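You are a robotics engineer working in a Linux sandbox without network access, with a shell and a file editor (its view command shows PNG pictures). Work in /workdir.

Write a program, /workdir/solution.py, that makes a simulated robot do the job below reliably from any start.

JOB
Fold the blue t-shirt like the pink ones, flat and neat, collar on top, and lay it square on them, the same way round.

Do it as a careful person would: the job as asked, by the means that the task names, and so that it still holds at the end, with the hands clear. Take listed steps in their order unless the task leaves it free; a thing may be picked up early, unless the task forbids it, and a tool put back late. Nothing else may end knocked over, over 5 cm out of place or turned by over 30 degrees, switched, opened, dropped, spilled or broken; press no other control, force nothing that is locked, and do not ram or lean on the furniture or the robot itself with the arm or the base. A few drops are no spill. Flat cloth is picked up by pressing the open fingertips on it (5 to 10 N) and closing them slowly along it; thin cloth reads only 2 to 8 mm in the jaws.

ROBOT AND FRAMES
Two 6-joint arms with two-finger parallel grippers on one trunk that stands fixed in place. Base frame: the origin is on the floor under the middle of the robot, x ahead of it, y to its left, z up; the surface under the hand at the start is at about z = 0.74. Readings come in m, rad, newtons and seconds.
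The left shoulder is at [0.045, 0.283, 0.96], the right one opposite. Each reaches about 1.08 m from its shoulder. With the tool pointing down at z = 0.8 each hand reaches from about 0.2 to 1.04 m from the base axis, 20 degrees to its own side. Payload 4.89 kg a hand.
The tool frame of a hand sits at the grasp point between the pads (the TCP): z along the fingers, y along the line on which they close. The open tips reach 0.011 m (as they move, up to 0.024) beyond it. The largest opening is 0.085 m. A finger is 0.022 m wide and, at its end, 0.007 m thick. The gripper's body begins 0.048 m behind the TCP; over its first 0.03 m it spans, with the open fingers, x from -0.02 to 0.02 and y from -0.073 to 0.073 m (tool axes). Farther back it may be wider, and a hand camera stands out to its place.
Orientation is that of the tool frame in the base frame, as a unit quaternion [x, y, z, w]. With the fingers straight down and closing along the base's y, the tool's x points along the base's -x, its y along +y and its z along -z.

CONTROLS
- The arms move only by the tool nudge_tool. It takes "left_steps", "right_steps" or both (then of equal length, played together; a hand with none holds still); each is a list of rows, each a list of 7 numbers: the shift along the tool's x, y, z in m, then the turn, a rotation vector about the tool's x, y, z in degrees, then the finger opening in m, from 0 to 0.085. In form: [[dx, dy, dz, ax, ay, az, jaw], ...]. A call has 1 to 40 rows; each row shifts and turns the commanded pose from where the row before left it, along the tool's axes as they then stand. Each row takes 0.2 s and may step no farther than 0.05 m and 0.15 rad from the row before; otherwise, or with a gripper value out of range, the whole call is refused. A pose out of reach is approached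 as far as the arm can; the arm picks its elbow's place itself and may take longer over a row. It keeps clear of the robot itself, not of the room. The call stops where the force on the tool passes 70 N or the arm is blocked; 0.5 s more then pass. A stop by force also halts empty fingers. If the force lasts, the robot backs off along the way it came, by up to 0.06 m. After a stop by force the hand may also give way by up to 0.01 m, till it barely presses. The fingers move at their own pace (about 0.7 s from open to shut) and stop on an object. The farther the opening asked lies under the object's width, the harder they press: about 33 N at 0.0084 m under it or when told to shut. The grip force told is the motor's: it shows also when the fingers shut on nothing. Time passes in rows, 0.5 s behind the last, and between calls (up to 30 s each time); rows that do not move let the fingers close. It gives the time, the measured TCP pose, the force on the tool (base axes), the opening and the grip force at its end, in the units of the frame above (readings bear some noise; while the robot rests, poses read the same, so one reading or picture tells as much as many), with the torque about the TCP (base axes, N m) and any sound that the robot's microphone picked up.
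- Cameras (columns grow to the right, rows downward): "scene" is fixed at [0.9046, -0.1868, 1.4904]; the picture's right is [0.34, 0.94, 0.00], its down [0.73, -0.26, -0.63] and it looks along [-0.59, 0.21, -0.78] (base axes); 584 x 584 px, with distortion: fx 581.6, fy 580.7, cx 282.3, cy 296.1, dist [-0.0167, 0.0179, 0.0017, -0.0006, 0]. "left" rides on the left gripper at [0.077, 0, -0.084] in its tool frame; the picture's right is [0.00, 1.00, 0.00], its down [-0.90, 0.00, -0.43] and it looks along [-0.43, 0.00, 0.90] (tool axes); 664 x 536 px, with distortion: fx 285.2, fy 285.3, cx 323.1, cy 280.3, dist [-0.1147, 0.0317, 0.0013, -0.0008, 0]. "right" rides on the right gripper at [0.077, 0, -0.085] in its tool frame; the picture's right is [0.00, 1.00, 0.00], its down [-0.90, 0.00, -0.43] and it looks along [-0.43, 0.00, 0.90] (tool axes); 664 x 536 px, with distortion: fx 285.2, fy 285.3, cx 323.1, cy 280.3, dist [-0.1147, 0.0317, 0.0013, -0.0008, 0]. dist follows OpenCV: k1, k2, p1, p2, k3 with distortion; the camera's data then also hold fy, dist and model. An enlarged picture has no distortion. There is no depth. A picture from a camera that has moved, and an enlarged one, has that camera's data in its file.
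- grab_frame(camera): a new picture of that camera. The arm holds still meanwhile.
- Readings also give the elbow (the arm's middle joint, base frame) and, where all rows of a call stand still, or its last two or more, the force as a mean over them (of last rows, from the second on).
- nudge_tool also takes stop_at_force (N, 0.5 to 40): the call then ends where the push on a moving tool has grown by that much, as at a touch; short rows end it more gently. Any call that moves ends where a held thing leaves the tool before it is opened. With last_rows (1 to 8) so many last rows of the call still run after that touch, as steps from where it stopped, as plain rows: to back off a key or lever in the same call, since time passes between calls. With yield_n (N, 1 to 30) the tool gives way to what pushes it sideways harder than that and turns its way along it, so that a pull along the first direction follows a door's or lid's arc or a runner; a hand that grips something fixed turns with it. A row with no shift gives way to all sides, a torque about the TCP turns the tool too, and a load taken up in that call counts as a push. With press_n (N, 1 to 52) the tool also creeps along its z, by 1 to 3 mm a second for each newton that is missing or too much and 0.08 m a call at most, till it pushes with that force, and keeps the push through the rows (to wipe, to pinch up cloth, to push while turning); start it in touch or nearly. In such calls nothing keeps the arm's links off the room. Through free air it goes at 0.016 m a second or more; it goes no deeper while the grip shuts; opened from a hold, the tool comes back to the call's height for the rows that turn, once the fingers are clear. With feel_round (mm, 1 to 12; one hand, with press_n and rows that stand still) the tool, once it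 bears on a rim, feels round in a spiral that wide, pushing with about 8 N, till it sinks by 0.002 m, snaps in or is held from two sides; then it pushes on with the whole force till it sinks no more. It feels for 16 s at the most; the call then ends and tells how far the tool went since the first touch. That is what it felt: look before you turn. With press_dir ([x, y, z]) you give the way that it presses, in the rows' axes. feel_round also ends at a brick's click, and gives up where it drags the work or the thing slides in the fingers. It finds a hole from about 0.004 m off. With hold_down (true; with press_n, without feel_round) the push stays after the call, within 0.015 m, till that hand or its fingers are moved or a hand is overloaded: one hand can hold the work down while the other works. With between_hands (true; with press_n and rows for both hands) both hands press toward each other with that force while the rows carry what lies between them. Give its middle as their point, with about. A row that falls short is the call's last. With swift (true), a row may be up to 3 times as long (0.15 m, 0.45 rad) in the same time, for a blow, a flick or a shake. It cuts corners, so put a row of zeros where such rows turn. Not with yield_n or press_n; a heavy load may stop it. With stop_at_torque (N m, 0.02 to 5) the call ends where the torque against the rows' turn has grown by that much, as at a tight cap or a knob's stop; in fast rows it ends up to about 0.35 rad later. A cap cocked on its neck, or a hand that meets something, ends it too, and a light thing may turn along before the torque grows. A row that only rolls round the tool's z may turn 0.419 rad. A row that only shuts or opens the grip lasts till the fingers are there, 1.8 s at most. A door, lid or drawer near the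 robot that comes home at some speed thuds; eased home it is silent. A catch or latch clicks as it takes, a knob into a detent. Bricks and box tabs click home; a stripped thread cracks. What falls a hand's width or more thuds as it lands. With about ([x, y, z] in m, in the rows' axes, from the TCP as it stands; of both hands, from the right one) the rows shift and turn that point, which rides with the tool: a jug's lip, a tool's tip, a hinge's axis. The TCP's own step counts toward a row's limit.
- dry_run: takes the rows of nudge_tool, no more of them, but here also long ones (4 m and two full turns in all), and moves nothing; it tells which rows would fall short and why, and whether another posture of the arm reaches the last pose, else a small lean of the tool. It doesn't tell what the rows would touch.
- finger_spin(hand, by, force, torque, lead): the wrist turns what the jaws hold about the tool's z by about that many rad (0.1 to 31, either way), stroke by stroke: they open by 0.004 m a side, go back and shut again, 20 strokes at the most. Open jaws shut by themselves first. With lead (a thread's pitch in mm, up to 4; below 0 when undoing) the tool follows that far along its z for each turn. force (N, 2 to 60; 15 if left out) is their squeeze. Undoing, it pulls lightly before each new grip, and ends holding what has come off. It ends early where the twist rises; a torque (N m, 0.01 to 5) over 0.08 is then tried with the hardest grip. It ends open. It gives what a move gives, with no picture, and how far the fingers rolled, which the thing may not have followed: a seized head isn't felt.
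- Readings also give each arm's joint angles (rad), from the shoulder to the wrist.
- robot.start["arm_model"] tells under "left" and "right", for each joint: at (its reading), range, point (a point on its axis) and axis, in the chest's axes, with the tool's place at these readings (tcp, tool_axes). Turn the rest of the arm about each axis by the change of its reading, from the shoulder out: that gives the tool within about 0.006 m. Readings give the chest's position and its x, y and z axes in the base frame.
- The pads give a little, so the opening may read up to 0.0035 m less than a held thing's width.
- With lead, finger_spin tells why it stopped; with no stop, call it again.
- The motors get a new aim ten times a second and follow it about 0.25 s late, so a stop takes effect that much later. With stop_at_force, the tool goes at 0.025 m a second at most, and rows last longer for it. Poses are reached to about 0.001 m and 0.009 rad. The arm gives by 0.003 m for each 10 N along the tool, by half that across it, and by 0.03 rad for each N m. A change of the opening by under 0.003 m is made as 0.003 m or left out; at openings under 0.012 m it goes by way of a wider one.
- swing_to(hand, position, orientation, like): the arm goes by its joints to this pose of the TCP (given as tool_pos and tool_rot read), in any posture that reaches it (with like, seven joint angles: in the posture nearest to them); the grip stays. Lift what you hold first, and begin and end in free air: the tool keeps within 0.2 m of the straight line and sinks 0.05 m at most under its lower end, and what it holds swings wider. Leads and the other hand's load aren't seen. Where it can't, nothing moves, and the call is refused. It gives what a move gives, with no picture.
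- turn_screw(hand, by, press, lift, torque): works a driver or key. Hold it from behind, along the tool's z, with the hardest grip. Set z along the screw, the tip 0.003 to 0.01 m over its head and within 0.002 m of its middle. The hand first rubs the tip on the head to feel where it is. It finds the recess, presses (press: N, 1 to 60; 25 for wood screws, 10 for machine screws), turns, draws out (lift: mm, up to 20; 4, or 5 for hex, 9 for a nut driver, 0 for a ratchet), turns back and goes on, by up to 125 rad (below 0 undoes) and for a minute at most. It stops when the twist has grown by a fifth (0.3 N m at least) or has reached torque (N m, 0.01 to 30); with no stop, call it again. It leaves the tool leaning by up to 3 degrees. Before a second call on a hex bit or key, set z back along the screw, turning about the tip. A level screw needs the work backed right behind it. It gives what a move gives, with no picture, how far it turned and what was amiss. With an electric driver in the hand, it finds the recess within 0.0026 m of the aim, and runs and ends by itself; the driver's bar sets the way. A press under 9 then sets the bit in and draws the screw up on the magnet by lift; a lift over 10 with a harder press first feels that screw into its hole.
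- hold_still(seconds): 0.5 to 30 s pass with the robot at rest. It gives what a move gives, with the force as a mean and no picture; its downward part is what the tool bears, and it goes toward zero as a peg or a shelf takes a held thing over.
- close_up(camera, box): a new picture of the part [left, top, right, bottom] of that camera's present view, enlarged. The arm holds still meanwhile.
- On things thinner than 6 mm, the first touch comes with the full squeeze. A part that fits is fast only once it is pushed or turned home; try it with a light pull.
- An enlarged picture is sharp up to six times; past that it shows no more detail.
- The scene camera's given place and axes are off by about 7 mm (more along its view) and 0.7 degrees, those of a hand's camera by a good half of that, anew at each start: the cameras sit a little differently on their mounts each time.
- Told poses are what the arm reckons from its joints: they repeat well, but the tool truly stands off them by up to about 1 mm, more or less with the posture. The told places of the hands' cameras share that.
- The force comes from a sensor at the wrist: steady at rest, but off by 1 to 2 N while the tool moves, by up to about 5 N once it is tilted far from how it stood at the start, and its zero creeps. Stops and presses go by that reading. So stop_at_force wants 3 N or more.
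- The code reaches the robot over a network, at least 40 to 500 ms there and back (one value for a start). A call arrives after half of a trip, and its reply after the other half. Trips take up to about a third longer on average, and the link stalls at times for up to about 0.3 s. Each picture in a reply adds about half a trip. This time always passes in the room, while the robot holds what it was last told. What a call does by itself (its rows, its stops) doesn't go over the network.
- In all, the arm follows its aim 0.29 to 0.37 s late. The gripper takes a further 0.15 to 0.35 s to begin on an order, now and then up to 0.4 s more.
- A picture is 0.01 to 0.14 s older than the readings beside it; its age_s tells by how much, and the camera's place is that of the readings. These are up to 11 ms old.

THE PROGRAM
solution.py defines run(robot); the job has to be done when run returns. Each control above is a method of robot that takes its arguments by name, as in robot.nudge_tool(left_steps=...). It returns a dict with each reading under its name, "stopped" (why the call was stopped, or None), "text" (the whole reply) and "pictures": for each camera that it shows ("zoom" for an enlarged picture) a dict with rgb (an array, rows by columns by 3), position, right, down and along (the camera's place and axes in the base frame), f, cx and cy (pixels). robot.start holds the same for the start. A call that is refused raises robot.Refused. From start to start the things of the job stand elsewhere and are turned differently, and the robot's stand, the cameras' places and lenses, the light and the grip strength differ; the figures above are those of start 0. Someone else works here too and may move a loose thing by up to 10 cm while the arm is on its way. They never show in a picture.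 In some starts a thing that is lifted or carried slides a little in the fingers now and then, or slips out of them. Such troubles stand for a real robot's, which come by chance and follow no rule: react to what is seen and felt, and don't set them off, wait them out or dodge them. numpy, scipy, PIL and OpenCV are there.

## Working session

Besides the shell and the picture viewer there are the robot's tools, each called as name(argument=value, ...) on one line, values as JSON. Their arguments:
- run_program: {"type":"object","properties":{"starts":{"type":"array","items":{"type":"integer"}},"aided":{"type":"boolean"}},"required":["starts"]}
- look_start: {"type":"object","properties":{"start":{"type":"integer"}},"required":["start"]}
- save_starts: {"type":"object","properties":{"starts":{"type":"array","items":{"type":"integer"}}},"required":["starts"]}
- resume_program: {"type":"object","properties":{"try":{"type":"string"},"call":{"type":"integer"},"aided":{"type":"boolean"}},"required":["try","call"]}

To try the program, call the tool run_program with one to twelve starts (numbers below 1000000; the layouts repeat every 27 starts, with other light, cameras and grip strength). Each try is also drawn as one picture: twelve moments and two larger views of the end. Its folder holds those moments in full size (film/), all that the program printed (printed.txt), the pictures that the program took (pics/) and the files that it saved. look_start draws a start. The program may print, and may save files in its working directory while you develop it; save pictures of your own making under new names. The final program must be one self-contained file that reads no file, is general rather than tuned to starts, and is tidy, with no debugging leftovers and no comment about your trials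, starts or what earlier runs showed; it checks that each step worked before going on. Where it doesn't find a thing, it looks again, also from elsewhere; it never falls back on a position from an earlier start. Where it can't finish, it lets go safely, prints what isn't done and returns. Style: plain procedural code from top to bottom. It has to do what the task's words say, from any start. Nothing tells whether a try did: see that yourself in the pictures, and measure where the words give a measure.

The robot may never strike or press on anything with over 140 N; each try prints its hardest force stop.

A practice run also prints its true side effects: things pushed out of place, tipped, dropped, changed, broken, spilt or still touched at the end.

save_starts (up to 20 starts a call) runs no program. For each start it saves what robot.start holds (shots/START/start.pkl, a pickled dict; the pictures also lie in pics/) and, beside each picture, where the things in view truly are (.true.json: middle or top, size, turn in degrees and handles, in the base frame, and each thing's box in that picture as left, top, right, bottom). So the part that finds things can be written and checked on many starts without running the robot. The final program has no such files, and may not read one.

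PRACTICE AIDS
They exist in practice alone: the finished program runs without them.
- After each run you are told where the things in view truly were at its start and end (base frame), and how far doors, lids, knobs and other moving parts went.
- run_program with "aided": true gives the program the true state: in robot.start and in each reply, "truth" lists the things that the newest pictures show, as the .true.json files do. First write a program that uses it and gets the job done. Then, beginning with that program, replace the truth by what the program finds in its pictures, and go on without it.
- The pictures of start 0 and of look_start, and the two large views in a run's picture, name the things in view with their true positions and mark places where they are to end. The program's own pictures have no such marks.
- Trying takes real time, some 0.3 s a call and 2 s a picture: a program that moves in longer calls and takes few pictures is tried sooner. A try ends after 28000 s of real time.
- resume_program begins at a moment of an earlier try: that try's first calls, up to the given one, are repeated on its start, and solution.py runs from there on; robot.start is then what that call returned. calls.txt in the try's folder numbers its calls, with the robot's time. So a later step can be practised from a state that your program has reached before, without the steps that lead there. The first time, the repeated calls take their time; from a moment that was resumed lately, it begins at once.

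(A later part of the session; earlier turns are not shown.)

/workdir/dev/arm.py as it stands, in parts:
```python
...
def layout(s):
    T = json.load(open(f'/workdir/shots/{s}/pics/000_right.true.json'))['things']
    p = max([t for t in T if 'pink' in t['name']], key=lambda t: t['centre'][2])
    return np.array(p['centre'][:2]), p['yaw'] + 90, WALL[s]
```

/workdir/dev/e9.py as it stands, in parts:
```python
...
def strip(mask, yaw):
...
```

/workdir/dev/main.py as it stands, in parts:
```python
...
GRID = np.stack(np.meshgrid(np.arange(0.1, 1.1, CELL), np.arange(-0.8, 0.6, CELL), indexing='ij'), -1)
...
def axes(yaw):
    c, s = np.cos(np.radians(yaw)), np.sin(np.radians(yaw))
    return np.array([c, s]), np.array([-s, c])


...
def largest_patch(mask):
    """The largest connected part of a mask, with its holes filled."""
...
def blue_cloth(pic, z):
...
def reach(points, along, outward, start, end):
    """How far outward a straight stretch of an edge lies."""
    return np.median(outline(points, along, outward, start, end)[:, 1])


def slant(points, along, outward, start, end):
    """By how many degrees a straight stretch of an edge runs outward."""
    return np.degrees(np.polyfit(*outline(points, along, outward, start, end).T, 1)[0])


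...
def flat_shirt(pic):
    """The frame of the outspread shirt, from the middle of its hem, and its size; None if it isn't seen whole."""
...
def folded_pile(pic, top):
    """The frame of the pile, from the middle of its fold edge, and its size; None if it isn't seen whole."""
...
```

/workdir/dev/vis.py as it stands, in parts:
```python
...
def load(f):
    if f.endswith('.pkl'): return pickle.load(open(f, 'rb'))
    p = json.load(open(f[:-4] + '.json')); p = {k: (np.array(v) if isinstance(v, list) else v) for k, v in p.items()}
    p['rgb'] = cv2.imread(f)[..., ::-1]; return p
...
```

```bash
cd /workdir && cat dev/p3.py dev/vis.py dev/ends.py; ls shots | head -40; ls shots/3 shots/3/pics runs/016_start27 runs/026_start57 runs/026_start57/pics; cat runs/026_start57/printed.txt
```

```text
import sys,glob,pickle; sys.path.insert(0,'dev')
from main import *
import arm, json
for d in sorted(glob.glob('runs/01[67]_start*')):
    s=int(d.split('start')[1]); c,yaw,w=arm.layout(s%27); u,v=axes(yaw); o=c-u*.1145
    out='%3d '%s
    for n in ('v0','v1'):
        p=pickle.load(open(f'{d}/{n}.pkl','rb')); b=folded_pile(p,0.782); e=b['origin']-o
        P=GRID[pink_cloth(p,.776)]@u
        out+='| %3.0f %3.0f %4.1f %3.0f %3.0f r%.2f'%(1e3*e@u,1e3*e@v,b['yaw']-yaw,1e3*b['length'],1e3*b['width'],(P>P.max()-.012).sum()/(P<P.min()+.012).sum())
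    f=flat_shirt(pickle.load(open(f'{d}/v0.pkl','rb')))
    T=[t for t in json.load(open(f'shots/{s%27}/pics/000_right.true.json'))['things'] if t['name'].startswith('blue')][0]
    k=np.array(T['own_corners'])[:,:2]; hem=(k[0]+k[1])/2; v=(k[0]-k[1])/np.linalg.norm(k[0]-k[1]); u=np.array([v[1],-v[0]])
    e=f['origin']-hem
    out+=' || %3.0f %3.0f %4.1f %3.0f %3.0f %3.0f'%(1e3*e@u,1e3*e@v,f['yaw']-np.degrees(np.arctan2(u[1],u[0])),1e3*f['length'],1e3*f['width'],1e3*f['span'])
    print(out)
import pickle, sys, json, numpy as np, cv2
def project(pic, P):
    d = np.asarray(P, float) - pic['position']
    z = d @ pic['along']; x = d @ pic['right'] / z; y = d @ pic['down'] / z
    r2 = x * x + y * y
    ok = (z > 0.02) & (r2 < 3.0)
    if 'dist' in pic:
        k1, k2, p1, p2, k3 = pic['dist']
        k = 1 + k1 * r2 + k2 * r2 ** 2 + k3 * r2 ** 3
        x, y = x * k + 2 * p1 * x * y + p2 * (r2 + 2 * x * x), y * k + p1 * (r2 + 2 * y * y) + 2 * p2 * x * y
    return np.where(ok, pic['f'] * x + pic['cx'], -9), np.where(ok, pic.get('fy', pic['f']) * y + pic['cy'], -9)
def ortho(pic, z, x0, x1, y0, y1, res=0.001, grid=True):
    # x up, y left
    X, Y = np.meshgrid(np.arange(x1, x0, -res), np.arange(y1, y0, -res), indexing='ij')
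    u, v = project(pic, np.stack([X, Y, X * 0 + z], -1))
    im = cv2.remap(np.ascontiguousarray(pic['rgb'][..., ::-1]), u.astype(np.float32), v.astype(np.float32), cv2.INTER_CUBIC)
    if grid:
        for x in np.arange(np.ceil(x0 * 20) / 20, x1, 0.05):
            for y in np.arange(np.ceil(y0 * 20) / 20, y1, 0.05):
                cv2.circle(im, (round((y1 - y) / res), round((x1 - x) / res)), 1, (0, 0, 0), -1)
        for x in np.arange(np.ceil(x0 * 10) / 10, x1, 0.1): cv2.putText(im, '%.1f' % x, (0, round((x1 - x) / res) + 4), 0, 0.4, (0, 0, 255))
        for y in np.arange(np.ceil(y0 * 10) / 10, y1, 0.1): cv2.putText(im, '%.1f' % y, (round((y1 - y) / res) - 10, 10), 0, 0.4, (0, 0, 255))
    return im
def load(f):
    if f.endswith('.pkl'): return pickle.load(open(f, 'rb'))
    p = json.load(open(f[:-4] + '.json')); p = {k: (np.array(v) if isinstance(v, list) else v) for k, v in p.items()}
    p['rgb'] = cv2.imread(f)[..., ::-1]; return p
if __name__ == '__main__':
    z, x0, x1, y0, y1, res, cols = map(float, sys.argv[1:8]); cols=int(cols)
    ims = []
    for f in sys.argv[8:]:
        im = ortho(load(f), z, x0, x1, y0, y1, res); cv2.putText(im, f.split('/')[-1], (30, 30), 0, 0.5, (0, 0, 0)); ims.append(im)
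    while len(ims) % cols: ims.append(ims[0] * 0)
    cv2.imwrite('dev/m.png', np.vstack([np.hstack(ims[i:i + cols]) for i in range(0, len(ims), cols)]))
import sys,glob,cv2,numpy as np
sys.path.insert(0,'dev'); import vis, arm
ims=[]
for d in sys.argv[1:]:
    s=int(d.split('start')[1]); c,yaw,_=arm.layout(s%27)
    f=sorted(glob.glob(d+'/pics/*_right.png'))[-1]; p=vis.load(f)
    a=np.radians(yaw); u=np.array([np.cos(a),np.sin(a)]); v=np.array([-u[1],u[0]])
    res=0.0008; A,B=np.meshgrid(np.arange(190,-190,-1)*res,np.arange(175,-175,-1)*res,indexing='ij')
    col,row=vis.project(p,np.dstack([c+A[...,None]*u+B[...,None]*v,A*0+0.794]))
    im=cv2.remap(np.ascontiguousarray(p['rgb'][...,::-1]),col.astype(np.float32),row.astype(np.float32),cv2.INTER_CUBIC)
    for x,y in ((-1,-1),(1,-1),(-1,1),(1,1)): cv2.drawMarker(im,(round(175+x*.0945/res),round(190+y*.1145/res)),(0,0,255),0,9)
    cv2.putText(im,d.split('/')[-1],(4,14),0,.5,(0,0,0))
    l=sorted(glob.glob(d+'/pics/*_left.png'))[-1]
    if l.split('/')[-1]>f.split('/')[-1]:
        side=cv2.imread(l)[::-1,::-1]; side=cv2.resize(side[130:420,150:520],(350,274),interpolation=cv2.INTER_AREA); im=np.vstack([im,side])
    ims.append(im)
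H=max(i.shape[0] for i in ims); ims=[np.vstack([i,np.zeros((H-i.shape[0],350,3),np.uint8)]) for i in ims]
n=min(len(ims),{6:3,8:4,12:6}.get(len(ims),5))
while len(ims)%n: ims.append(ims[0]*0)
cv2.imwrite('dev/m.png',np.vstack([np.hstack(ims[i:i+n]) for i in range(0,len(ims),n)]))
0
1
10
11
12
13
14
15
16
17
18
19
2
20
21
22
23
24
25
26
3
4
5
6
7
8
9
runs/016_start27:
calls.txt
film
film.png
pics
printed.txt
s1.pkl
solution.py
v0.pkl
v1.pkl

runs/026_start57:
calls.txt
film
film.png
pics
printed.txt
solution.py

runs/026_start57/pics:
000_left.json
000_left.png
000_right.json
000_right.png
000_scene.json
000_scene.png
002_right.json
002_right.png
004_right.json
004_right.png
009_left.json
009_left.png
010_right.json
010_right.png
018_right.json
018_right.png
024_right.json
024_right.png
027_right.json
027_right.png
032_left.json
032_left.png
033_right.json
033_right.png
039_right.json
039_right.png
052_right.json
052_right.png
070_right.json
070_right.png
073_left.json
073_left.png

shots/3:
pics
start.pkl

shots/3/pics:
000_left.json
000_left.png
000_left.true.json
000_right.json
000_right.png
000_right.true.json
000_scene.json
000_scene.png
000_scene.true.json
  T start hL(-265,436,-40) hR(-122,136,-40) sR(226,208,-39) sL(8,664,-39) neck(197,474,-40) top -34
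flat_shirt ori=[ 0.425 -0.125] yaw=12.6 len=0.457 wid=0.338 spa=0.527
pinch True t16 w 3.2 3.6
measure_pile ori=[ 0.437 -0.419] yaw=-12.1 len=0.222 wid=0.183 top=0.782
halved_shirt ori=[ 0.436 -0.027] yaw=12.6 len=0.233 wid=0.338
pinch True t58 w 7.6 6.5
in air ori=[ 0.442 -0.42 ] yaw=-13.0 len=0.225 wid=0.192 top=0.782
  T laid hL(102,53,1) hR(82,0,1) sR(-7,58,1) sL(-3,-30,14) neck(81,13,10) top 46
Beyond the pile at fold, collar, left and right, in mm: [16. -7. 21. -5.]
widths 3.2/3.2 7.2/5.9 7.2/4.9 6.8/4.9 6.8/4.3 6.8/4.3 6.8/4.3 6.8/4.3 6.8/4.9
  T end hL(102,53,1) hR(82,0,1) sR(-7,58,1) sL(-3,-29,14) neck(79,14,9) top 27
vs true box u -127..102 v -78..123
real 1435 s
```

```bash
cd /workdir && cat > dev/f1.py <<'EOF'
import sys,glob,pickle; sys.path.insert(0,'dev')
import numpy as np, cv2, vis
ims=[]
for d in sorted(glob.glob('runs/016_start*'))+sorted(glob.glob('runs/017_start*')):
    p=pickle.load(open(d+'/v0.pkl','rb'))
    im=np.ascontiguousarray(p['rgb'][300:470,120:530,::-1]); 
    cv2.putText(im,'%s f%.1f %.1f %.1f'%(d[-2:],p['f'],p['cx'],p['cy']),(110,120),0,.45,(0,0,255)); ims.append(im)
cv2.imwrite('dev/m.png',np.vstack([np.hstack(ims[i:i+4]) for i in range(0,16,4)]))
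EOF
python3 dev/f1.py; python3 dev/p3.py
```

```text
 27 |  -5   6 -0.6 225 192 r0.54|  -2   6 -0.1 221 184 r0.47 ||  -2   3 -0.2 452 335 521
 28 |  -1  12  0.3 217 193 r0.64|   2   1  0.3 217 182 r0.48 ||  -3   2 -0.3 444 330 511
 29 |  -8  10 -0.3 220 195 r0.55|  -5   3  0.2 219 183 r0.47 ||  -9   2  0.2 447 333 515
 30 |  -0  15  0.0 222 195 r0.51|   2   8  1.0 218 184 r0.44 ||   2   8  0.4 449 334 519
 31 |  -1  17 -0.2 215 189 r0.67|   0   3  0.6 213 180 r0.61 ||  -2   5  0.0 442 328 510
 32 |  -3   1 -0.5 221 192 r0.48|  -1  -4 -0.6 219 184 r0.47 ||  -7  -6 -0.3 444 332 513
 33 |  -0  11  0.1 219 192 r0.53|   2   4  0.3 218 183 r0.50 ||  -1   4 -0.1 448 333 516
 34 |  -2  11 -0.2 221 193 r0.51|   2   5  0.6 219 184 r0.44 ||  -1   7 -0.3 450 335 520
 35 |   3   9 -0.8 224 198 r0.70|  -1   9 -0.2 221 186 r0.57 ||  -2   3  0.3 455 337 524
 36 |  10  17 -1.0 218 192 r0.50|   7   6  0.2 218 182 r0.46 ||   6   4  0.1 447 332 517
 42 |  -0  10 -0.8 220 196 r0.66|   1   5 -0.6 220 186 r0.52 ||  -4   1  0.3 449 335 520
 43 |  -2   7 -0.2 226 194 r0.44|  -2   2  0.2 223 187 r0.46 ||  -4  -0 -0.3 450 334 519
 44 |  -1  14 -0.3 224 191 r0.38|  -2  10 -0.7 218 183 r0.38 ||  -8   1 -0.0 442 330 511
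 50 |  -3   9 -0.2 223 197 r0.49|   0   3  1.4 218 184 r0.43 ||  -3   2  0.0 447 333 516
 52 |   7  19 -1.0 224 196 r0.41|   4   6 -0.4 217 183 r0.46 ||  -1   3  0.0 445 329 512
 53 |   2  14 -1.6 223 200 r0.72|   3  10 -0.3 222 185 r0.43 ||   1   5 -0.0 454 335 525
```

View /workdir/dev/m.png

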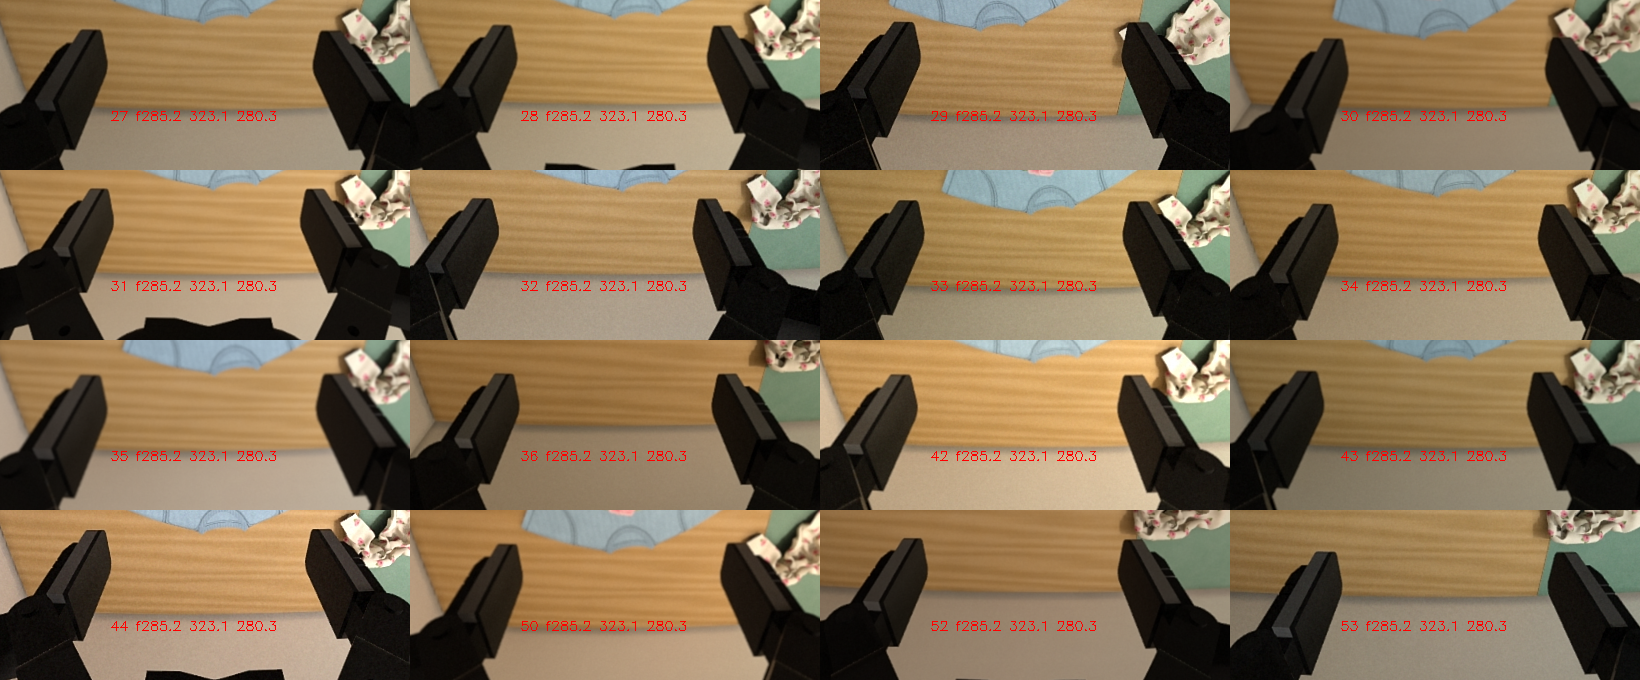

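```bash
cd /workdir && cat > dev/f2.py <<'EOF'
import sys,glob,pickle,json; sys.path.insert(0,'dev')
from main import *
import vis, arm
def tips(p):
    val=cv2.GaussianBlur(p['rgb'].astype(np.float32),(0,0),0.7).max(-1)
    out=[]
    for c0,c1 in ((170,260),(386,476)):
        w=val[295:385,c0:c1]
        m=largest_patch(w<0.5*np.percentile(w,75))
        r,c=np.nonzero(m); top=r<r.min()+8
        out+=[c[top].mean()+c0,r[top].mean()+295, (c.max() if c0<200 else c.min())+c0]
    return np.array(out)
if __name__=='__main__':
    A=[]
    for d in sorted(glob.glob('runs/01[67]_start*')):
        a=[tips(pickle.load(open(f'{d}/{n}.pkl','rb'))) for n in ('v0','v1')]
        print(d[-2:],np.round(a[0],1),np.round(a[1]-a[0],1)); A.append(a[0])
    for s in range(27):
        p=pickle.load(open(f'shots/{s}/start.pkl','rb'))['pictures']
        a=tips(p['right']); A.append(a); print(s,np.round(a,1),np.round(tips(p['left']),1), p['right']['f'])
    print(np.mean(A,0),np.std(A,0))
EOF
python3 dev/f2.py
```

```text
27 [209.5 333.8 226.  457.1 330.3 433. ] [ 0.1 -0.   0.  -6.1  4.5  0. ]
28 [210.7 329.1 226.  432.4 329.7 417. ] [-0.  -0.   0.  -0.1  0.   0. ]
29 [202.1 325.8 219.  469.  317.2 421. ] [  0.1   0.    0.  -30.2   8.9   1. ]
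30 [221.9 342.7 237.  446.4 329.  435. ] [ 0.   0.   0.   5.7 12.8  0. ]
31 [217.8 322.8 232.  440.5 322.9 420. ] [ 0.1 -0.   0.  -5.3 -0.1  0. ]
32 [190.5 332.7 208.  417.6 332.7 403. ] [0. 0. 0. 0. 0. 0.]
33 [206.6 334.7 223.  439.9 335.7 423. ] [ 0.2  0.   0.  -0.5 -0.   0. ]
34 [210.8 337.7 227.  447.8 338.9 428. ] [ 0.3  0.2  0.  -2.9 -0.2  0. ]
35 [209.1 339.1 226.  465.6 327.1 436. ] [ -0.1   0.6   0.  -11.9  10.9   0. ]
36 [212.8 337.7 228.  437.3 337.8 422. ] [-0.1  0.   0.  -0.5  0.2  0. ]
42 [199.2 338.8 216.  462.3 325.1 418. ] [  0.3   0.2   0.  -29.7  14.9   0. ]
43 [195.3 334.8 213.  434.  336.  417. ] [ 0.3  0.3  0.  -0.4 -0.   0. ]
44 [214.4 323.8 230.  442.  322.9 425. ] [ 0.3  0.2  0.  -0.1  0.   1. ]
50 [215.9 338.7 231.  447.1 336.1 431. ] [ 0.1  0.   0.  -0.5  0.8  0. ]
52 [211.1 332.7 226.  434.  333.  418. ] [-0.1  0.   0.  -0.5  0.7  0. ]
53 [214.6 345.7 231.  456.2 345.8 438. ] [ 0.1  0.1  0.  -0.3  0.3  0. ]
0 [210.5 327.9 225.  430.  329.7 415. ] [215.8 335.7 232.  448.9 332.7 433. ] 285.2
1 [206.4 335.  224.  430.2 335.1 416. ] [218.5 345.  234.  471.9 320.5 433. ] 285.2
2 [221.1 324.8 235.  432.1 323.7 418. ] [194.9 341.9 212.  454.3 339.3 416. ] 285.2
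3 [223.5 339.1 238.  446.7 339.1 431. ] [205.8 336.7 222.  471.7 325.6 411. ] 285.2
4 [202.  335.7 219.  431.8 336.9 417. ] [209.4 334.8 225.  435.4 334.7 416. ] 285.2
5 [214.1 329.  228.  419.3 328.9 411. ] [198.3 338.7 216.  472.6 307.3 421. ] 285.2
6 [214.9 346.9 230.  433.8 346.8 419. ] [220.4 338.7 236.  455.3 336.9 432. ] 285.2
7 [194.7 340.7 213.  435.2 339.7 419. ] [209.9 337.7 226.  470.4 318.4 419. ] 285.2
8 [222.7 323.9 236.  432.3 323.9 418. ] [217.5 331.8 233.  445.5 330.8 429. ] 285.2
9 [204.1 333.8 219.  423.4 333.5 410. ] [220.2 325.1 235.  446.2 324.9 430. ] 285.2
10 [184.5 298.6 225.  439.3 327.9 423. ] [201.2 335.7 218.  434.3 334.7 418. ] 285.2
11 [201.5 332.7 219.  439.  332.8 422. ] [212.9 321.8 228.  435.4 322.8 420. ] 285.2
12 [220.1 326.9 234.  437.4 326.8 422. ] [202.6 333.8 219.  429.2 334.7 403. ] 285.2
13 [173.1 298.6 226.  443.4 337.1 428. ] [209.4 347.1 225.  471.7 299.4 398. ] 285.2
14 [213.6 338.7 229.  434.6 338.8 419. ] [201.4 341.1 218.  426.  342.7 402. ] 285.2
15 [201.  323.  217.  435.7 322.  420. ] [198.1 335.7 216.  471.1 328.4 403. ] 285.2
16 [214.  329.8 229.  431.5 329.8 417. ] [217.  326.7 232.  445.1 326.8 428. ] 285.2
17 [218.1 334.1 232.  439.5 333.7 424. ] [203.8 333.  219.  433.6 298.7 403. ] 285.2
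18 [205.6 328.  222.  438.5 326.1 422. ] [217.5 332.7 232.  459.3 298.8 401. ] 285.2
19 [207.1 328.  223.  439.2 328.1 423. ] [203.3 334.8 220.  471.9 320.5 415. ] 285.2
20 [190.  352.1 209.  451.  351.8 432. ] [198.1 322.8 215.  430.2 323.7 396. ] 285.2
21 [188.7 338.1 207.  440.4 337.  423. ] [194.7 336.8 212.  426.4 336.8 410. ] 285.2
22 [221.  334.7 235.  445.1 334.8 429. ] [226.7 338.7 240.  442.  339.9 423. ] 285.2
23 [212.5 339.7 228.  442.2 341.7 425. ] [210.8 332.8 226.  425.1 333.8 411. ] 285.2
24 [201.4 342.8 218.  440.4 342.7 424. ] [222.3 330.8 236.  456.2 298.9 386. ] 285.2
25 [210.  351.9 225.  431.4 350.  421. ] [205.8 331.7 222.  421.8 298.  414. ] 285.2
26 [208.1 336.  224.  427.4 336.  417. ] [215.4 336.7 230.  456.  298.7 422. ] 285.2
[207.59758304 333.04682112 224.8372093  439.53130936 333.36329869
 422.09302326] [10.91756936 10.40782019  7.64907726 10.8465647   7.58524222  6.97441822]
```

```bash
cd /workdir && cat > dev/f2.py <<'EOF'
import sys,glob,pickle,json; sys.path.insert(0,'dev')
from main import *
import vis, arm
def tips(p,thr=0.35):
    val=cv2.GaussianBlur(p['rgb'].astype(np.float32),(0,0),0.7).max(-1)
    out=[]
    lev=np.median(val[300:390,260:386])
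    for c0,c1,s in ((170,260,1),(386,476,-1)):
        w=val[300:385,c0:c1]
        m=largest_patch(w<thr*lev)
        r,c=np.nonzero(m); inner=(s*c).max(); 
        out+=[s*inner+c0,r[s*c>inner-14].min()+300]
    return np.array(out,float)
if __name__=='__main__':
    A=[]
    for d in sorted(glob.glob('runs/01[67]_start*')):
        a=[tips(pickle.load(open(f'{d}/{n}.pkl','rb'))) for n in ('v0','v1')]
        print(d[-2:],np.round(a[0],1),np.round(a[1]-a[0],1),tips(pickle.load(open(f'{d}/v0.pkl','rb')),.25)-a[0]); A.append(a[0])
    for s in range(27):
        p=pickle.load(open(f'shots/{s}/start.pkl','rb'))['pictures']
        a=tips(p['right']); A.append(a); print(s,np.round(a,1),np.round(tips(p['left']),1), p['right']['f'])
    print(np.mean(A,0),np.std(A,0))
EOF
python3 dev/f2.py
```

```text
27 [226. 330. 434. 332.] [0. 1. 0. 0.] [-1.  1.  0.  0.]
28 [225. 326. 418. 327.] [0. 0. 0. 0.] [0. 0. 1. 0.]
29 [219. 322. 422. 323.] [0. 1. 1. 0.] [-1.  1.  0.  0.]
30 [236. 339. 436. 338.] [0. 1. 0. 0.] [-1.  1.  1.  0.]
31 [232. 319. 421. 320.] [0. 1. 0. 0.] [-1.  1.  1.  0.]
32 [207. 329. 404. 330.] [ 0.  0.  0. -1.] [0. 0. 0. 0.]
33 [223. 331. 424. 332.] [0. 0. 0. 0.] [-1.  0.  0.  1.]
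34 [227. 335. 429. 335.] [0. 0. 0. 0.] [-1.  0.  0.  1.]
35 [225. 336. 437. 335.] [0. 0. 0. 0.] [-1.  1.  1.  0.]
36 [227. 335. 423. 335.] [ 0.  0. -1.  0.] [0. 0. 0. 0.]
42 [216. 336. 419. 336.] [-1.  0.  0.  0.] [-1.  0.  1.  1.]
43 [212. 332. 418. 333.] [0. 0. 0. 0.] [0. 0. 0. 1.]
44 [229. 321. 426. 320.] [0. 0. 0. 0.] [0. 0. 0. 0.]
50 [231. 335. 431. 334.] [0. 0. 0. 0.] [-2.  1.  1.  1.]
52 [226. 329. 419. 330.] [0. 0. 0. 0.] [-1.  0.  0.  1.]
53 [231. 342. 438. 343.] [-1.  1.  0.  0.] [-1.  1.  1.  0.]
0 [225. 325. 416. 326.] [231. 332. 433. 329.] 285.2
1 [224. 331. 417. 332.] [233. 342. 433. 341.] 285.2
2 [235. 321. 418. 320.] [212. 339. 418. 340.] 285.2
3 [237. 336. 431. 336.] [221. 333. 411. 333.] 285.2
4 [218. 332. 417. 333.] [225. 331. 419. 331.] 285.2
5 [227. 326. 411. 325.] [215. 335. 421. 335.] 285.2
6 [229. 344. 420. 343.] [236. 335. 434. 334.] 285.2
7 [213. 337. 419. 337.] [225. 334. 419. 334.] 285.2
8 [235. 320. 419. 320.] [233. 328. 430. 328.] 285.2
9 [219. 330. 411. 330.] [235. 322. 431. 322.] 285.2
10 [225. 324. 423. 325.] [218. 332. 419. 332.] 285.2
11 [218. 329. 423. 329.] [228. 319. 420. 319.] 285.2
12 [233. 323. 423. 324.] [219. 331. 409. 331.] 285.2
13 [226. 335. 428. 334.] [224. 344. 399. 351.] 285.2
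14 [228. 335. 420. 335.] [217. 338. 409. 339.] 285.2
15 [217. 320. 421. 319.] [215. 332. 404. 372.] 285.2
16 [228. 326. 417. 327.] [232. 323. 429. 324.] 285.2
17 [231. 330. 425. 330.] [219. 330. 405. 315.] 285.2
18 [221. 325. 423. 323.] [231. 329. 402. 343.] 285.2
19 [222. 325. 424. 325.] [219. 331. 415. 332.] 285.2
20 [209. 349. 432. 349.] [215. 320. 414. 320.] 285.2
21 [207. 335. 424. 334.] [212. 333. 411. 334.] 285.2
22 [235. 331. 430. 332.] [239. 335. 423. 336.] 285.2
23 [227. 336. 426. 339.] [226. 330. 411. 331.] 285.2
24 [218. 340. 424. 339.] [235. 328. 386. 349.] 285.2
25 [224. 349. 422. 347.] [222. 328. 422. 328.] 285.2
26 [223. 333. 418. 333.] [230. 333. 423. 334.] 285.2
[224.3255814  331.25581395 422.81395349 331.37209302] [7.55051494 7.30750816 6.90889489 7.16913039]
```

```bash
cd /workdir && cat > dev/f3.py <<'EOF'
import sys,glob,pickle,json; sys.path.insert(0,'dev')
from main import *
import vis, arm
from f2 import tips
def seen(p):
    t=tips(p).reshape(2,2)
    K=np.array([[p['f'],0,p['cx']],[0,p['fy'],p['cy']],[0,0,1]])
    r=cv2.undistortPoints(t[:,None],K,np.array(p['dist']))[:,0]
    depth=0.085/(r[1,0]-r[0,0])
    return depth*np.array([*r.mean(0),1]), np.degrees(np.arctan2(*(r[1]-r[0])[::-1]))
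S=[seen(pickle.load(open(f'shots/{s}/start.pkl','rb'))['pictures']['right'])[0] for s in range(27)]
S+=[seen(pickle.load(open(d+'/v0.pkl','rb')))[0] for d in sorted(glob.glob('runs/01[67]_start*'))]
N=np.mean(S,0); N[0]=0
def fix(p,q=None):
    e=N-seen(q or p)[0]
    return dict(p,position=p['position']+e[0]*p['right']+e[1]*p['down']+e[2]*p['along'])
if __name__=='__main__':
  print(np.mean(S,0),np.std(S,0))
  for F in (lambda p,q:p,fix):
    R=[]
    for d in sorted(glob.glob('runs/01[67]_start*')):
        s=int(d.split('start')[1]); c,yaw,w=arm.layout(s%27); u,v=axes(yaw); o=c-u*.1145
        row=[]; q=pickle.load(open(f'{d}/v0.pkl','rb'))
        p=F(pickle.load(open(f'{d}/v1.pkl','rb')),q); b=folded_pile(p,0.782); e=b['origin']-o
        row+=[1e3*e@u,1e3*e@v,b['yaw']-yaw,1e3*b['length'],1e3*b['width']]
        f=flat_shirt(F(q,q))
        T=[t for t in json.load(open(f'shots/{s%27}/pics/000_right.true.json'))['things'] if t['name'].startswith('blue')][0]
        k=np.array(T['own_corners'])[:,:2]; hem=(k[0]+k[1])/2; v=(k[0]-k[1])/np.linalg.norm(k[0]-k[1]); u=np.array([v[1],-v[0]])
        e=f['origin']-hem
        row+=[1e3*e@u,1e3*e@v,f['yaw']-np.degrees(np.arctan2(u[1],u[0])),1e3*f['length'],1e3*f['width'],1e3*f['span'],seen(q)[1]]
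        R.append(row); print(s,' '.join('%6.1f'%x for x in row))
    print('  ',' '.join('%6.1f'%x for x in np.mean(R,0))); print('  ',' '.join('%6.1f'%x for x in np.std(R,0)))
EOF
python3 dev/f3.py
```

```text
[0.00025767 0.02178593 0.12025053] [0.0026041  0.00275914 0.00509723]
27   -2.2    5.7   -0.1  220.8  184.1   -2.4    3.4   -0.2  451.5  335.0  521.3    0.6
28    2.0    1.3    0.3  216.6  182.2   -2.6    2.3   -0.3  443.9  330.4  510.8    0.3
29   -5.3    2.9    0.2  219.1  183.4   -8.5    2.1    0.2  447.2  332.5  515.2    0.3
30    1.6    7.8    1.0  218.4  183.6    2.1    7.6    0.4  449.4  333.7  519.1   -0.2
31    0.3    2.8    0.6  212.8  179.5   -1.7    4.6    0.0  441.8  328.1  509.7    0.3
32   -1.2   -4.0   -0.6  218.7  184.1   -7.1   -6.5   -0.3  443.9  331.9  513.5    0.2
33    1.6    4.1    0.3  218.1  182.9   -1.0    3.8   -0.1  448.4  333.1  515.8    0.3
34    1.6    5.4    0.6  219.4  183.5   -1.3    6.8   -0.3  450.5  334.8  520.2    0.1
35   -0.8    8.6   -0.2  220.9  186.4   -1.6    3.3    0.3  455.2  337.2  524.5   -0.2
36    7.1    5.6    0.2  217.6  182.4    5.6    4.0    0.1  447.4  332.1  516.6    0.0
42    1.0    4.8   -0.6  220.0  185.9   -3.6    1.2    0.3  449.1  335.2  520.2   -0.0
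43   -1.6    2.3    0.2  222.8  186.9   -4.5   -0.5   -0.3  450.2  334.0  519.1    0.2
44   -1.9    9.9   -0.7  217.7  182.5   -7.7    1.1   -0.0  441.8  330.1  510.6   -0.3
50    0.3    3.0    1.4  218.1  183.9   -2.5    1.9    0.0  447.2  333.3  515.9   -0.2
52    4.1    5.9   -0.4  217.2  182.8   -0.9    3.5    0.0  445.2  329.2  511.9    0.3
53    3.2   10.2   -0.3  221.5  184.6    1.2    4.6   -0.0  454.2  335.4  524.5    0.4
      0.6    4.8    0.1  218.7  183.7   -2.3    2.7   -0.0  447.9  332.9  516.8    0.1
      2.8    3.4    0.6    2.3    1.7    3.5    3.1    0.2    3.9    2.4    4.6    0.2
27    3.0    3.0   -0.1  218.9  182.8    1.0   -0.0   -0.2  448.4  332.3  517.3    0.6
28    1.4    3.6   -0.1  218.6  183.4   -3.0    3.1   -0.2  446.5  332.3  516.2    0.3
29   -0.2    4.5    0.2  218.1  182.6   -3.4    2.4    0.3  446.6  332.1  514.9    0.3
30    0.7    1.4    1.0  218.7  183.6   -1.0    2.9    0.4  447.2  332.3  515.7   -0.2
31    0.3    3.4    0.2  218.2  183.2   -1.4    3.0    0.1  445.9  332.5  515.9    0.3
32   -0.2    3.5   -0.4  216.5  183.0   -5.4    1.0   -0.3  445.3  332.4  513.9    0.2
33    2.6    3.7    0.3  217.3  182.1   -0.2    3.4   -0.1  447.2  332.3  515.4    0.3
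34    2.2    4.2   -0.0  218.8  182.9   -1.5    4.5   -0.2  448.4  333.2  516.6    0.1
35    2.8    3.0   -0.1  218.7  183.5    1.5   -0.4    0.2  449.4  332.7  518.2   -0.2
36    5.1    4.6    0.2  217.6  182.6    2.9    3.3    0.3  448.3  332.2  517.7    0.0
42    1.7    6.5   -0.5  218.9  183.9   -2.8    3.4    0.3  446.6  333.2  516.5   -0.0
43    2.3    4.6   -0.1  220.4  184.2   -1.5    2.4   -0.2  445.5  332.3  516.9    0.2
44   -0.1    5.2   -0.0  219.9  183.8   -4.7   -1.3    0.0  444.5  331.9  514.4   -0.3
50   -0.5    1.0    0.4  218.4  183.6   -3.7   -1.5    0.1  446.1  332.3  515.6   -0.2
52    2.6    6.9   -0.4  219.1  184.0   -3.0    3.4    0.1  447.4  331.0  515.3    0.3
53    3.6    2.9    0.1  218.3  182.9    1.1    1.1   -0.1  448.2  331.7  517.2    0.4
      1.7    3.9    0.0  218.5  183.3   -1.6    1.9    0.0  447.0  332.3  516.1    0.1
      1.6    1.5    0.4    0.9    0.6    2.3    1.8    0.2    1.3    0.5    1.2    0.2
```

```bash
cd /workdir && cat > dev/f4.py <<'EOF'
import sys,glob,pickle,json; sys.path.insert(0,'dev')
from main import *
import vis, arm
from f3 import fix, seen, N
for d in sys.argv[1:]:
    s=int(d.split('start')[1]); c,yaw,w=arm.layout(s%27); u,v=axes(yaw)
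    fs=sorted(glob.glob(d+'/pics/*_right.png')); q=vis.load(fs[1]); p=vis.load(fs[-1])
    e=(N-seen(q)[0])*1e3
    P=GRID[blue_cloth(fix(p,q),0.794)]-c
    U,V=P@u*1e3,P@v*1e3
    edges=[reach(P,v,-u,-.07,.07),reach(P,u,v,-.09,.06),reach(P,u,-v,-.09,.06)]
    print(s,'cam',np.round(e,1),'u %4.0f %4.0f v %4.0f %4.0f'%(U.min(),U.max(),V.min(),V.max()),'median near %4.0f left %4.0f right %4.0f'%tuple(1e3*x for x in edges),
      'slants near %.1f left %.1f right %.1f'%(slant(P,v,-u,-.07,.07),slant(P,u,v,-.09,.06),slant(P,u,-v,-.09,.06)))
    print('     ',[l for l in open(d+'/printed.txt') if 'T end' in l][0].strip())
EOF
python3 dev/f4.py runs/026_* runs/023_start{56,69,71,80}; python3 dev/ends.py runs/026_*
```

```text
55 cam [4.6 1.9 0.5] u -122  113 v -100   94 median near  116 left   92 right   99 slants near -4.0 left -1.2 right -0.2
      T end hL(77,6,1) hR(60,-18,1) sR(6,36,1) sL(16,-55,9) neck(105,6,1) top 29
57 cam [-1.9 -5.2  7.8] u -127  100 v  -83  115 median near  124 left  110 right   82 slants near -2.9 left 2.7 right 1.2
      T end hL(102,53,1) hR(82,0,1) sR(-7,58,1) sL(-3,-29,14) neck(79,14,9) top 27
59 cam [ 2.3 -1.1 -6.7] u -117  112 v  -94   96 median near  114 left   94 right   93 slants near -2.8 left 0.7 right 0.8
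      T end hL(105,29,1) hR(79,-14,1) sR(-7,45,1) sL(3,-51,9) neck(86,4,10) top 33
63 cam [-1.4  1.4 -5.4] u -132  106 v  -91  105 median near  125 left  101 right   90 slants near -6.0 left -2.0 right -0.1
      T end hL(89,26,1) hR(60,-5,1) sR(-13,51,1) sL(9,-41,9) neck(92,2,6) top 27
65 cam [ 1.8 -0.4 -0.1] u -127  108 v  -85  106 median near  121 left  104 right   82 slants near -3.9 left -0.9 right 1.7
      T end hL(88,29,1) hR(63,-2,1) sR(4,59,1) sL(11,-39,10) neck(96,5,6) top 29
66 cam [ 1.4  2.5 -6.8] u -126  105 v  -95   99 median near  121 left   95 right   93 slants near -2.3 left 3.1 right -1.4
      T end hL(83,22,1) hR(62,-2,1) sR(1,47,1) sL(16,-47,11) neck(93,5,3) top 29
70 cam [-3.1 -3.6 -1.2] u -122  111 v  -90  104 median near  117 left  103 right   89 slants near -3.8 left -0.6 right 1.8
      T end hL(100,47,1) hR(81,-4,1) sR(3,58,1) sL(7,-35,9) neck(96,2,14) top 28
73 cam [-4.7 -0.3 -2. ] u -124  108 v  -82  107 median near  121 left  104 right   81 slants near -1.5 left 1.7 right 1.3
      T end hL(90,37,1) hR(71,2,1) sR(13,66,1) sL(13,-37,9) neck(95,5,5) top 25
56 cam [ 4.8 -4.3  2.6] u -118  110 v -106   96 median near  114 left   95 right  104 slants near -2.7 left -0.3 right -0.3
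      T end hL(97,30,3) hR(75,-18,1) sR(0,26,1) sL(-1,-50,9) neck(95,9,10) top 30
69 cam [ 0.9 -1.3 -6.7] u -115  112 v -100   95 median near  112 left   94 right   97 slants near -2.8 left -0.7 right 2.4
      T end hL(103,23,1) hR(79,-10,1) sR(11,40,1) sL(0,-50,9) neck(96,4,11) top 32
71 cam [-0.4  0.9  4.7] u -119  112 v  -88  109 median near  118 left  107 right   88 slants near -0.5 left 1.2 right 0.1
      T end hL(88,33,1) hR(75,-16,1) sR(10,50,1) sL(23,-37,9) neck(105,7,1) top 30
80 cam [ 0.  -3.  -2.6] u -120  110 v  -97   95 median near  115 left   93 right   94 slants near -2.6 left 1.0 right 3.6
      T end hL(101,28,2) hR(87,-9,1) sR(13,51,1) sL(0,-45,8) neck(94,3,16) top 30
```

View /workdir/dev/m.png

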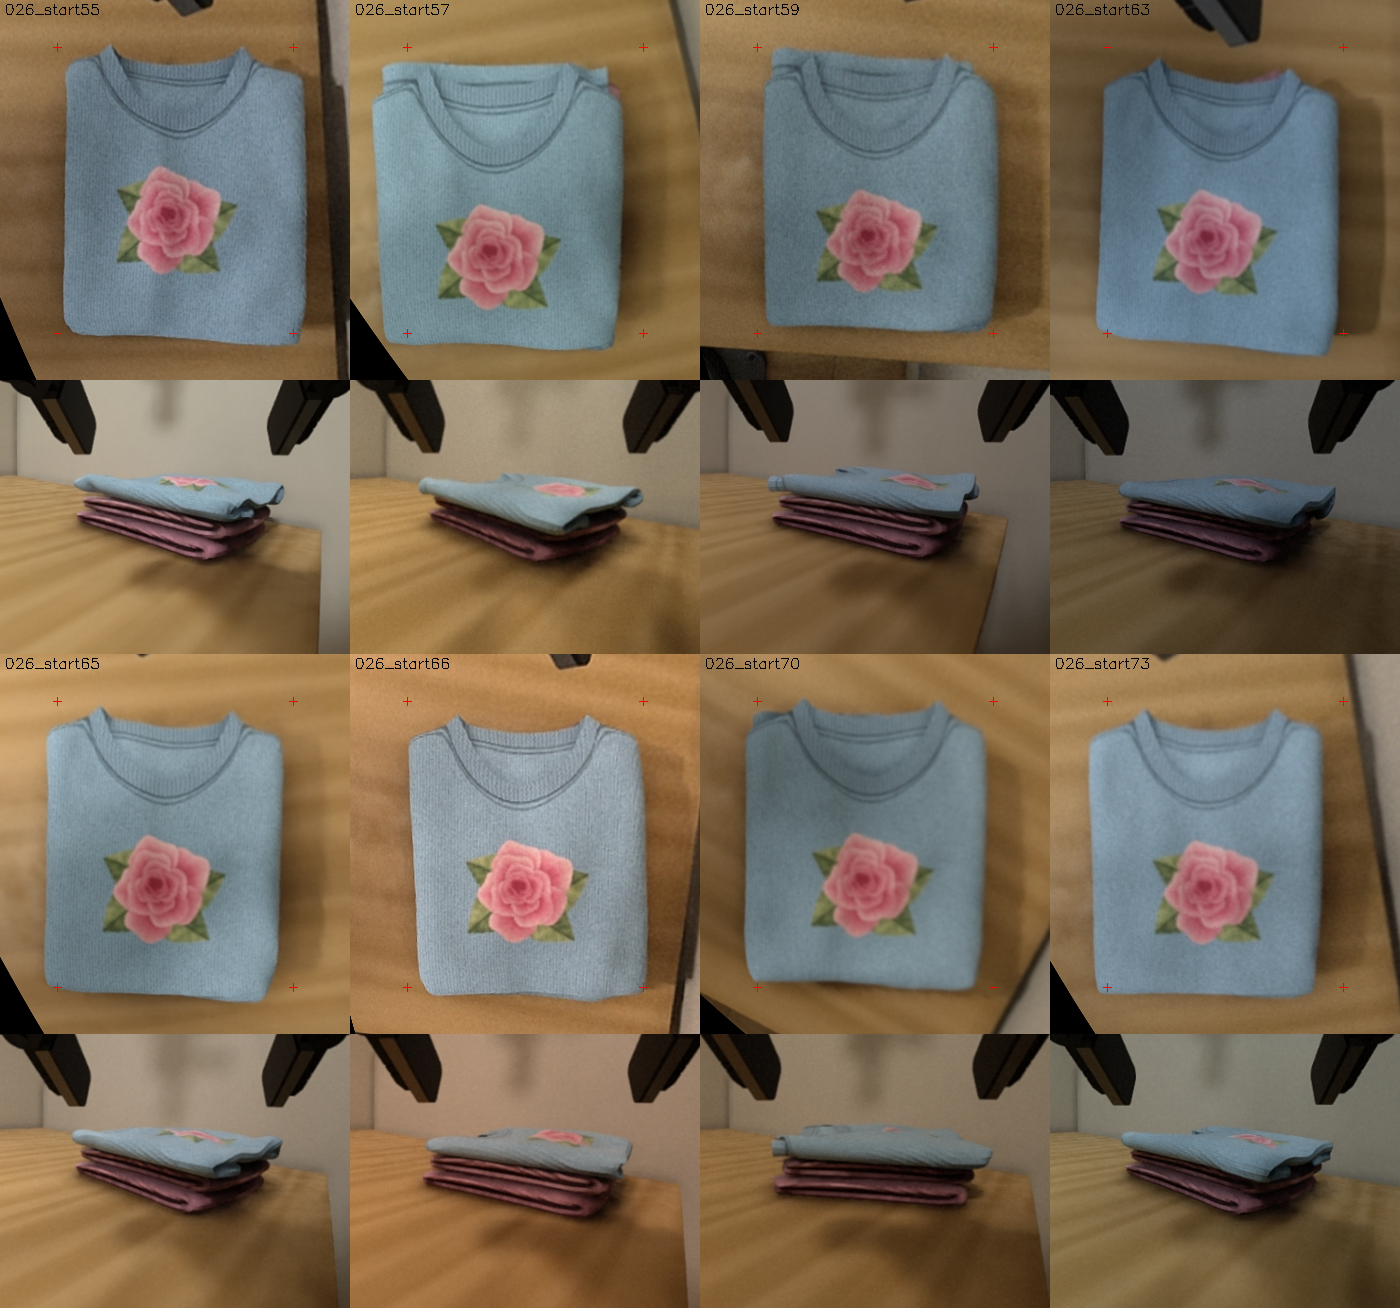

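```bash
cd /workdir && cat > /tmp/n.py <<'EOF'
import sys,pickle; sys.path.insert(0,'dev')
from f3 import *
st=pickle.load(open('shots/3/start.pkl','rb')); p=st['pictures']['right']
R=Rotation.from_quat(st['right_tool_rot'])
print(N, R.inv().apply(p['position']+N[1]*p['down']+N[2]*p['along']-st['right_tool_pos']), R.inv().apply(p['position']-st['right_tool_pos']), R.inv().apply(p['right']), st['right_width'], type(st['right_tool_pos']), p.keys())
EOF
python3 /tmp/n.py; cat dev/mock2.py
```

```text
[0.         0.02178593 0.12025053] [ 0.00497753 -0.00024488  0.0150412 ] [ 0.0763 -0.0002 -0.0842] [4.e-04 1.e+00 6.e-04] 0.0853 <class 'list'> dict_keys(['position', 'right', 'down', 'along', 'f', 'cx', 'cy', 'fy', 'dist', 'model', 'age_s', 'rgb'])
import sys, pickle, json, numpy as np, inspect
sys.path.insert(0,'/workdir/dev')
import arm, main as M
from scipy.spatial.transform import Rotation as Rot
class Mock:
    class Refused(Exception): pass
    def __init__(s, start, shift=(0,0)):
        s.start=pickle.load(open(f'/workdir/shots/{start}/start.pkl','rb')); s.st={k:v for k,v in s.start.items()}
        s.calls=0; s.wall=arm.WALL[start%27]; s.log=[]
        s.q={h:np.array(s.start[h+'_joint angles'])[arm.J] for h in ('left','right')}
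        c,yaw,_=arm.layout(start); c=c+shift; u,v=M.axes(yaw)
        s.pile=dict(origin=c-u*.1145+v*.004,yaw=yaw,length=.219,width=.184,mask=None)
        T=[t for t in json.load(open(f'/workdir/shots/{start}/pics/000_right.true.json'))['things'] if t['name'].startswith('blue')][0]
        k=np.array(T['own_corners'])[:,:2]; v=(k[0]-k[1])/np.linalg.norm(k[0]-k[1])
        s.flat=dict(origin=(k[0]+k[1])/2,yaw=np.degrees(np.arctan2(-v[0],v[1])),length=.448,width=.333,span=.516,mask=None)
        M.flat_shirt=lambda pic:s.flat; M.folded_pile=lambda pic,top:dict(s.pile,top=top); M.has_moved=lambda *a:False
        M.halved_shirt=lambda pic,flat:dict(s.goal,length=.228,width=.333,mask=None)
        M.blue_cloth=lambda pic,z:M.GRID[...,0]>1.09
    def nudge_tool(s, **kw):
        s.calls+=1; hs=[h for h in s.q if kw.get(h+'_steps')]; n=len(kw[hs[0]+'_steps']); assert 1<=n<=40
        fr=[f for f in inspect.stack() if f.filename.endswith('main.py')]; where=fr[-2]
        if 'goal' in where.frame.f_locals and where.function=='fold_in_half': s.goal=where.frame.f_locals['goal']
        cur={h:(np.array(s.st[h+'_tool_pos']),Rot.from_quat(s.st[h+'_tool_rot'])) for h in hs}; err=(0,); B=O=W=(9,); el=9; dq=0; s.st['stopped']=None; w5=9
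        for i in range(n):
            for h in hs:
                r=kw[h+'_steps'][i]; p,R=cur[h]
                assert np.linalg.norm(r[:3])<=0.05 and np.radians(np.linalg.norm(r[3:6]))<=0.15 and 0<=r[6]<=0.085,(h,r)
                cur[h]=p+R.apply(r[:3]),R*Rot.from_rotvec(r[3:6],degrees=True)
                q,e=arm.ik(h,*cur[h],s.q[h]); dq=max(dq,np.abs(q-s.q[h]).max()); s.q[h]=q; err=max(err,(e,h,i)); el=min(el,q[2]); s.st[h+'_width']=max(r[6],0.006); w5=min(w5,abs(np.sin(q[4])))
            b,o,w=arm.clear(s.q); B=min(B,b); O=min(O,o); W=min(W,w)
            if kw.get('stop_at_force')==4 and (cur['right'][0]+cur['right'][1].apply([0,0,M.TIP]))[2]<0.783: s.st['stopped']='touch'; break
        bad=[]
        if err[0]>0.002: bad.append('REACH %.3f %s'%err[:2])
        if B[0]<0.03: bad.append('between %.3f %s %s'%B)
        if O[0]<0.02: bad.append('own %.3f %s %s %s'%O)
        if W[0]-s.wall<0.025: bad.append('wall %.3f %s %s'%(W[0]-s.wall,*W[1:]))
        if el<0.3: bad.append('elbow %.2f'%el)
        if dq>0.35: bad.append('dq %.2f'%dq)
        if w5<0.2: bad.append('w5 %.2f'%w5)
        if bad: s.log.append('%s:%d#%d %s'%(where.function,where.lineno,s.calls,', '.join(bad)))
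        for h in hs: s.st[h+'_tool_pos']=list(np.round(cur[h][0],4)); s.st[h+'_tool_rot']=list(cur[h][1].as_quat())
        s.st['time']+=0.2*n+0.6
        return dict(s.st)
    def grab_frame(s,camera): return dict(s.st,pictures={camera:None})
def one(a):
    st,sets=a
    for k,v in sets.items(): setattr(M,k,v)
    M.print=lambda *a:None
    m=Mock(st); M.run(m)
    return '%2d pile %s %3.0f wall %.2f goal %s t %.0f'%(st,np.round(arm.layout(st)[0],2),m.pile['yaw'],m.wall,np.round(m.goal['origin'],2),m.st['time'])+''.join('\n     '+l for l in m.log)
if __name__=='__main__':
    from multiprocessing import Pool
    sets={a.split('=')[0]:eval(a.split('=')[1]) for a in sys.argv[1:] if '=' in a}
    L=[int(a) for a in sys.argv[1:] if '=' not in a] or range(27)
    with Pool() as p: print('\n'.join(p.map(one,[(s,sets) for s in L])))
```

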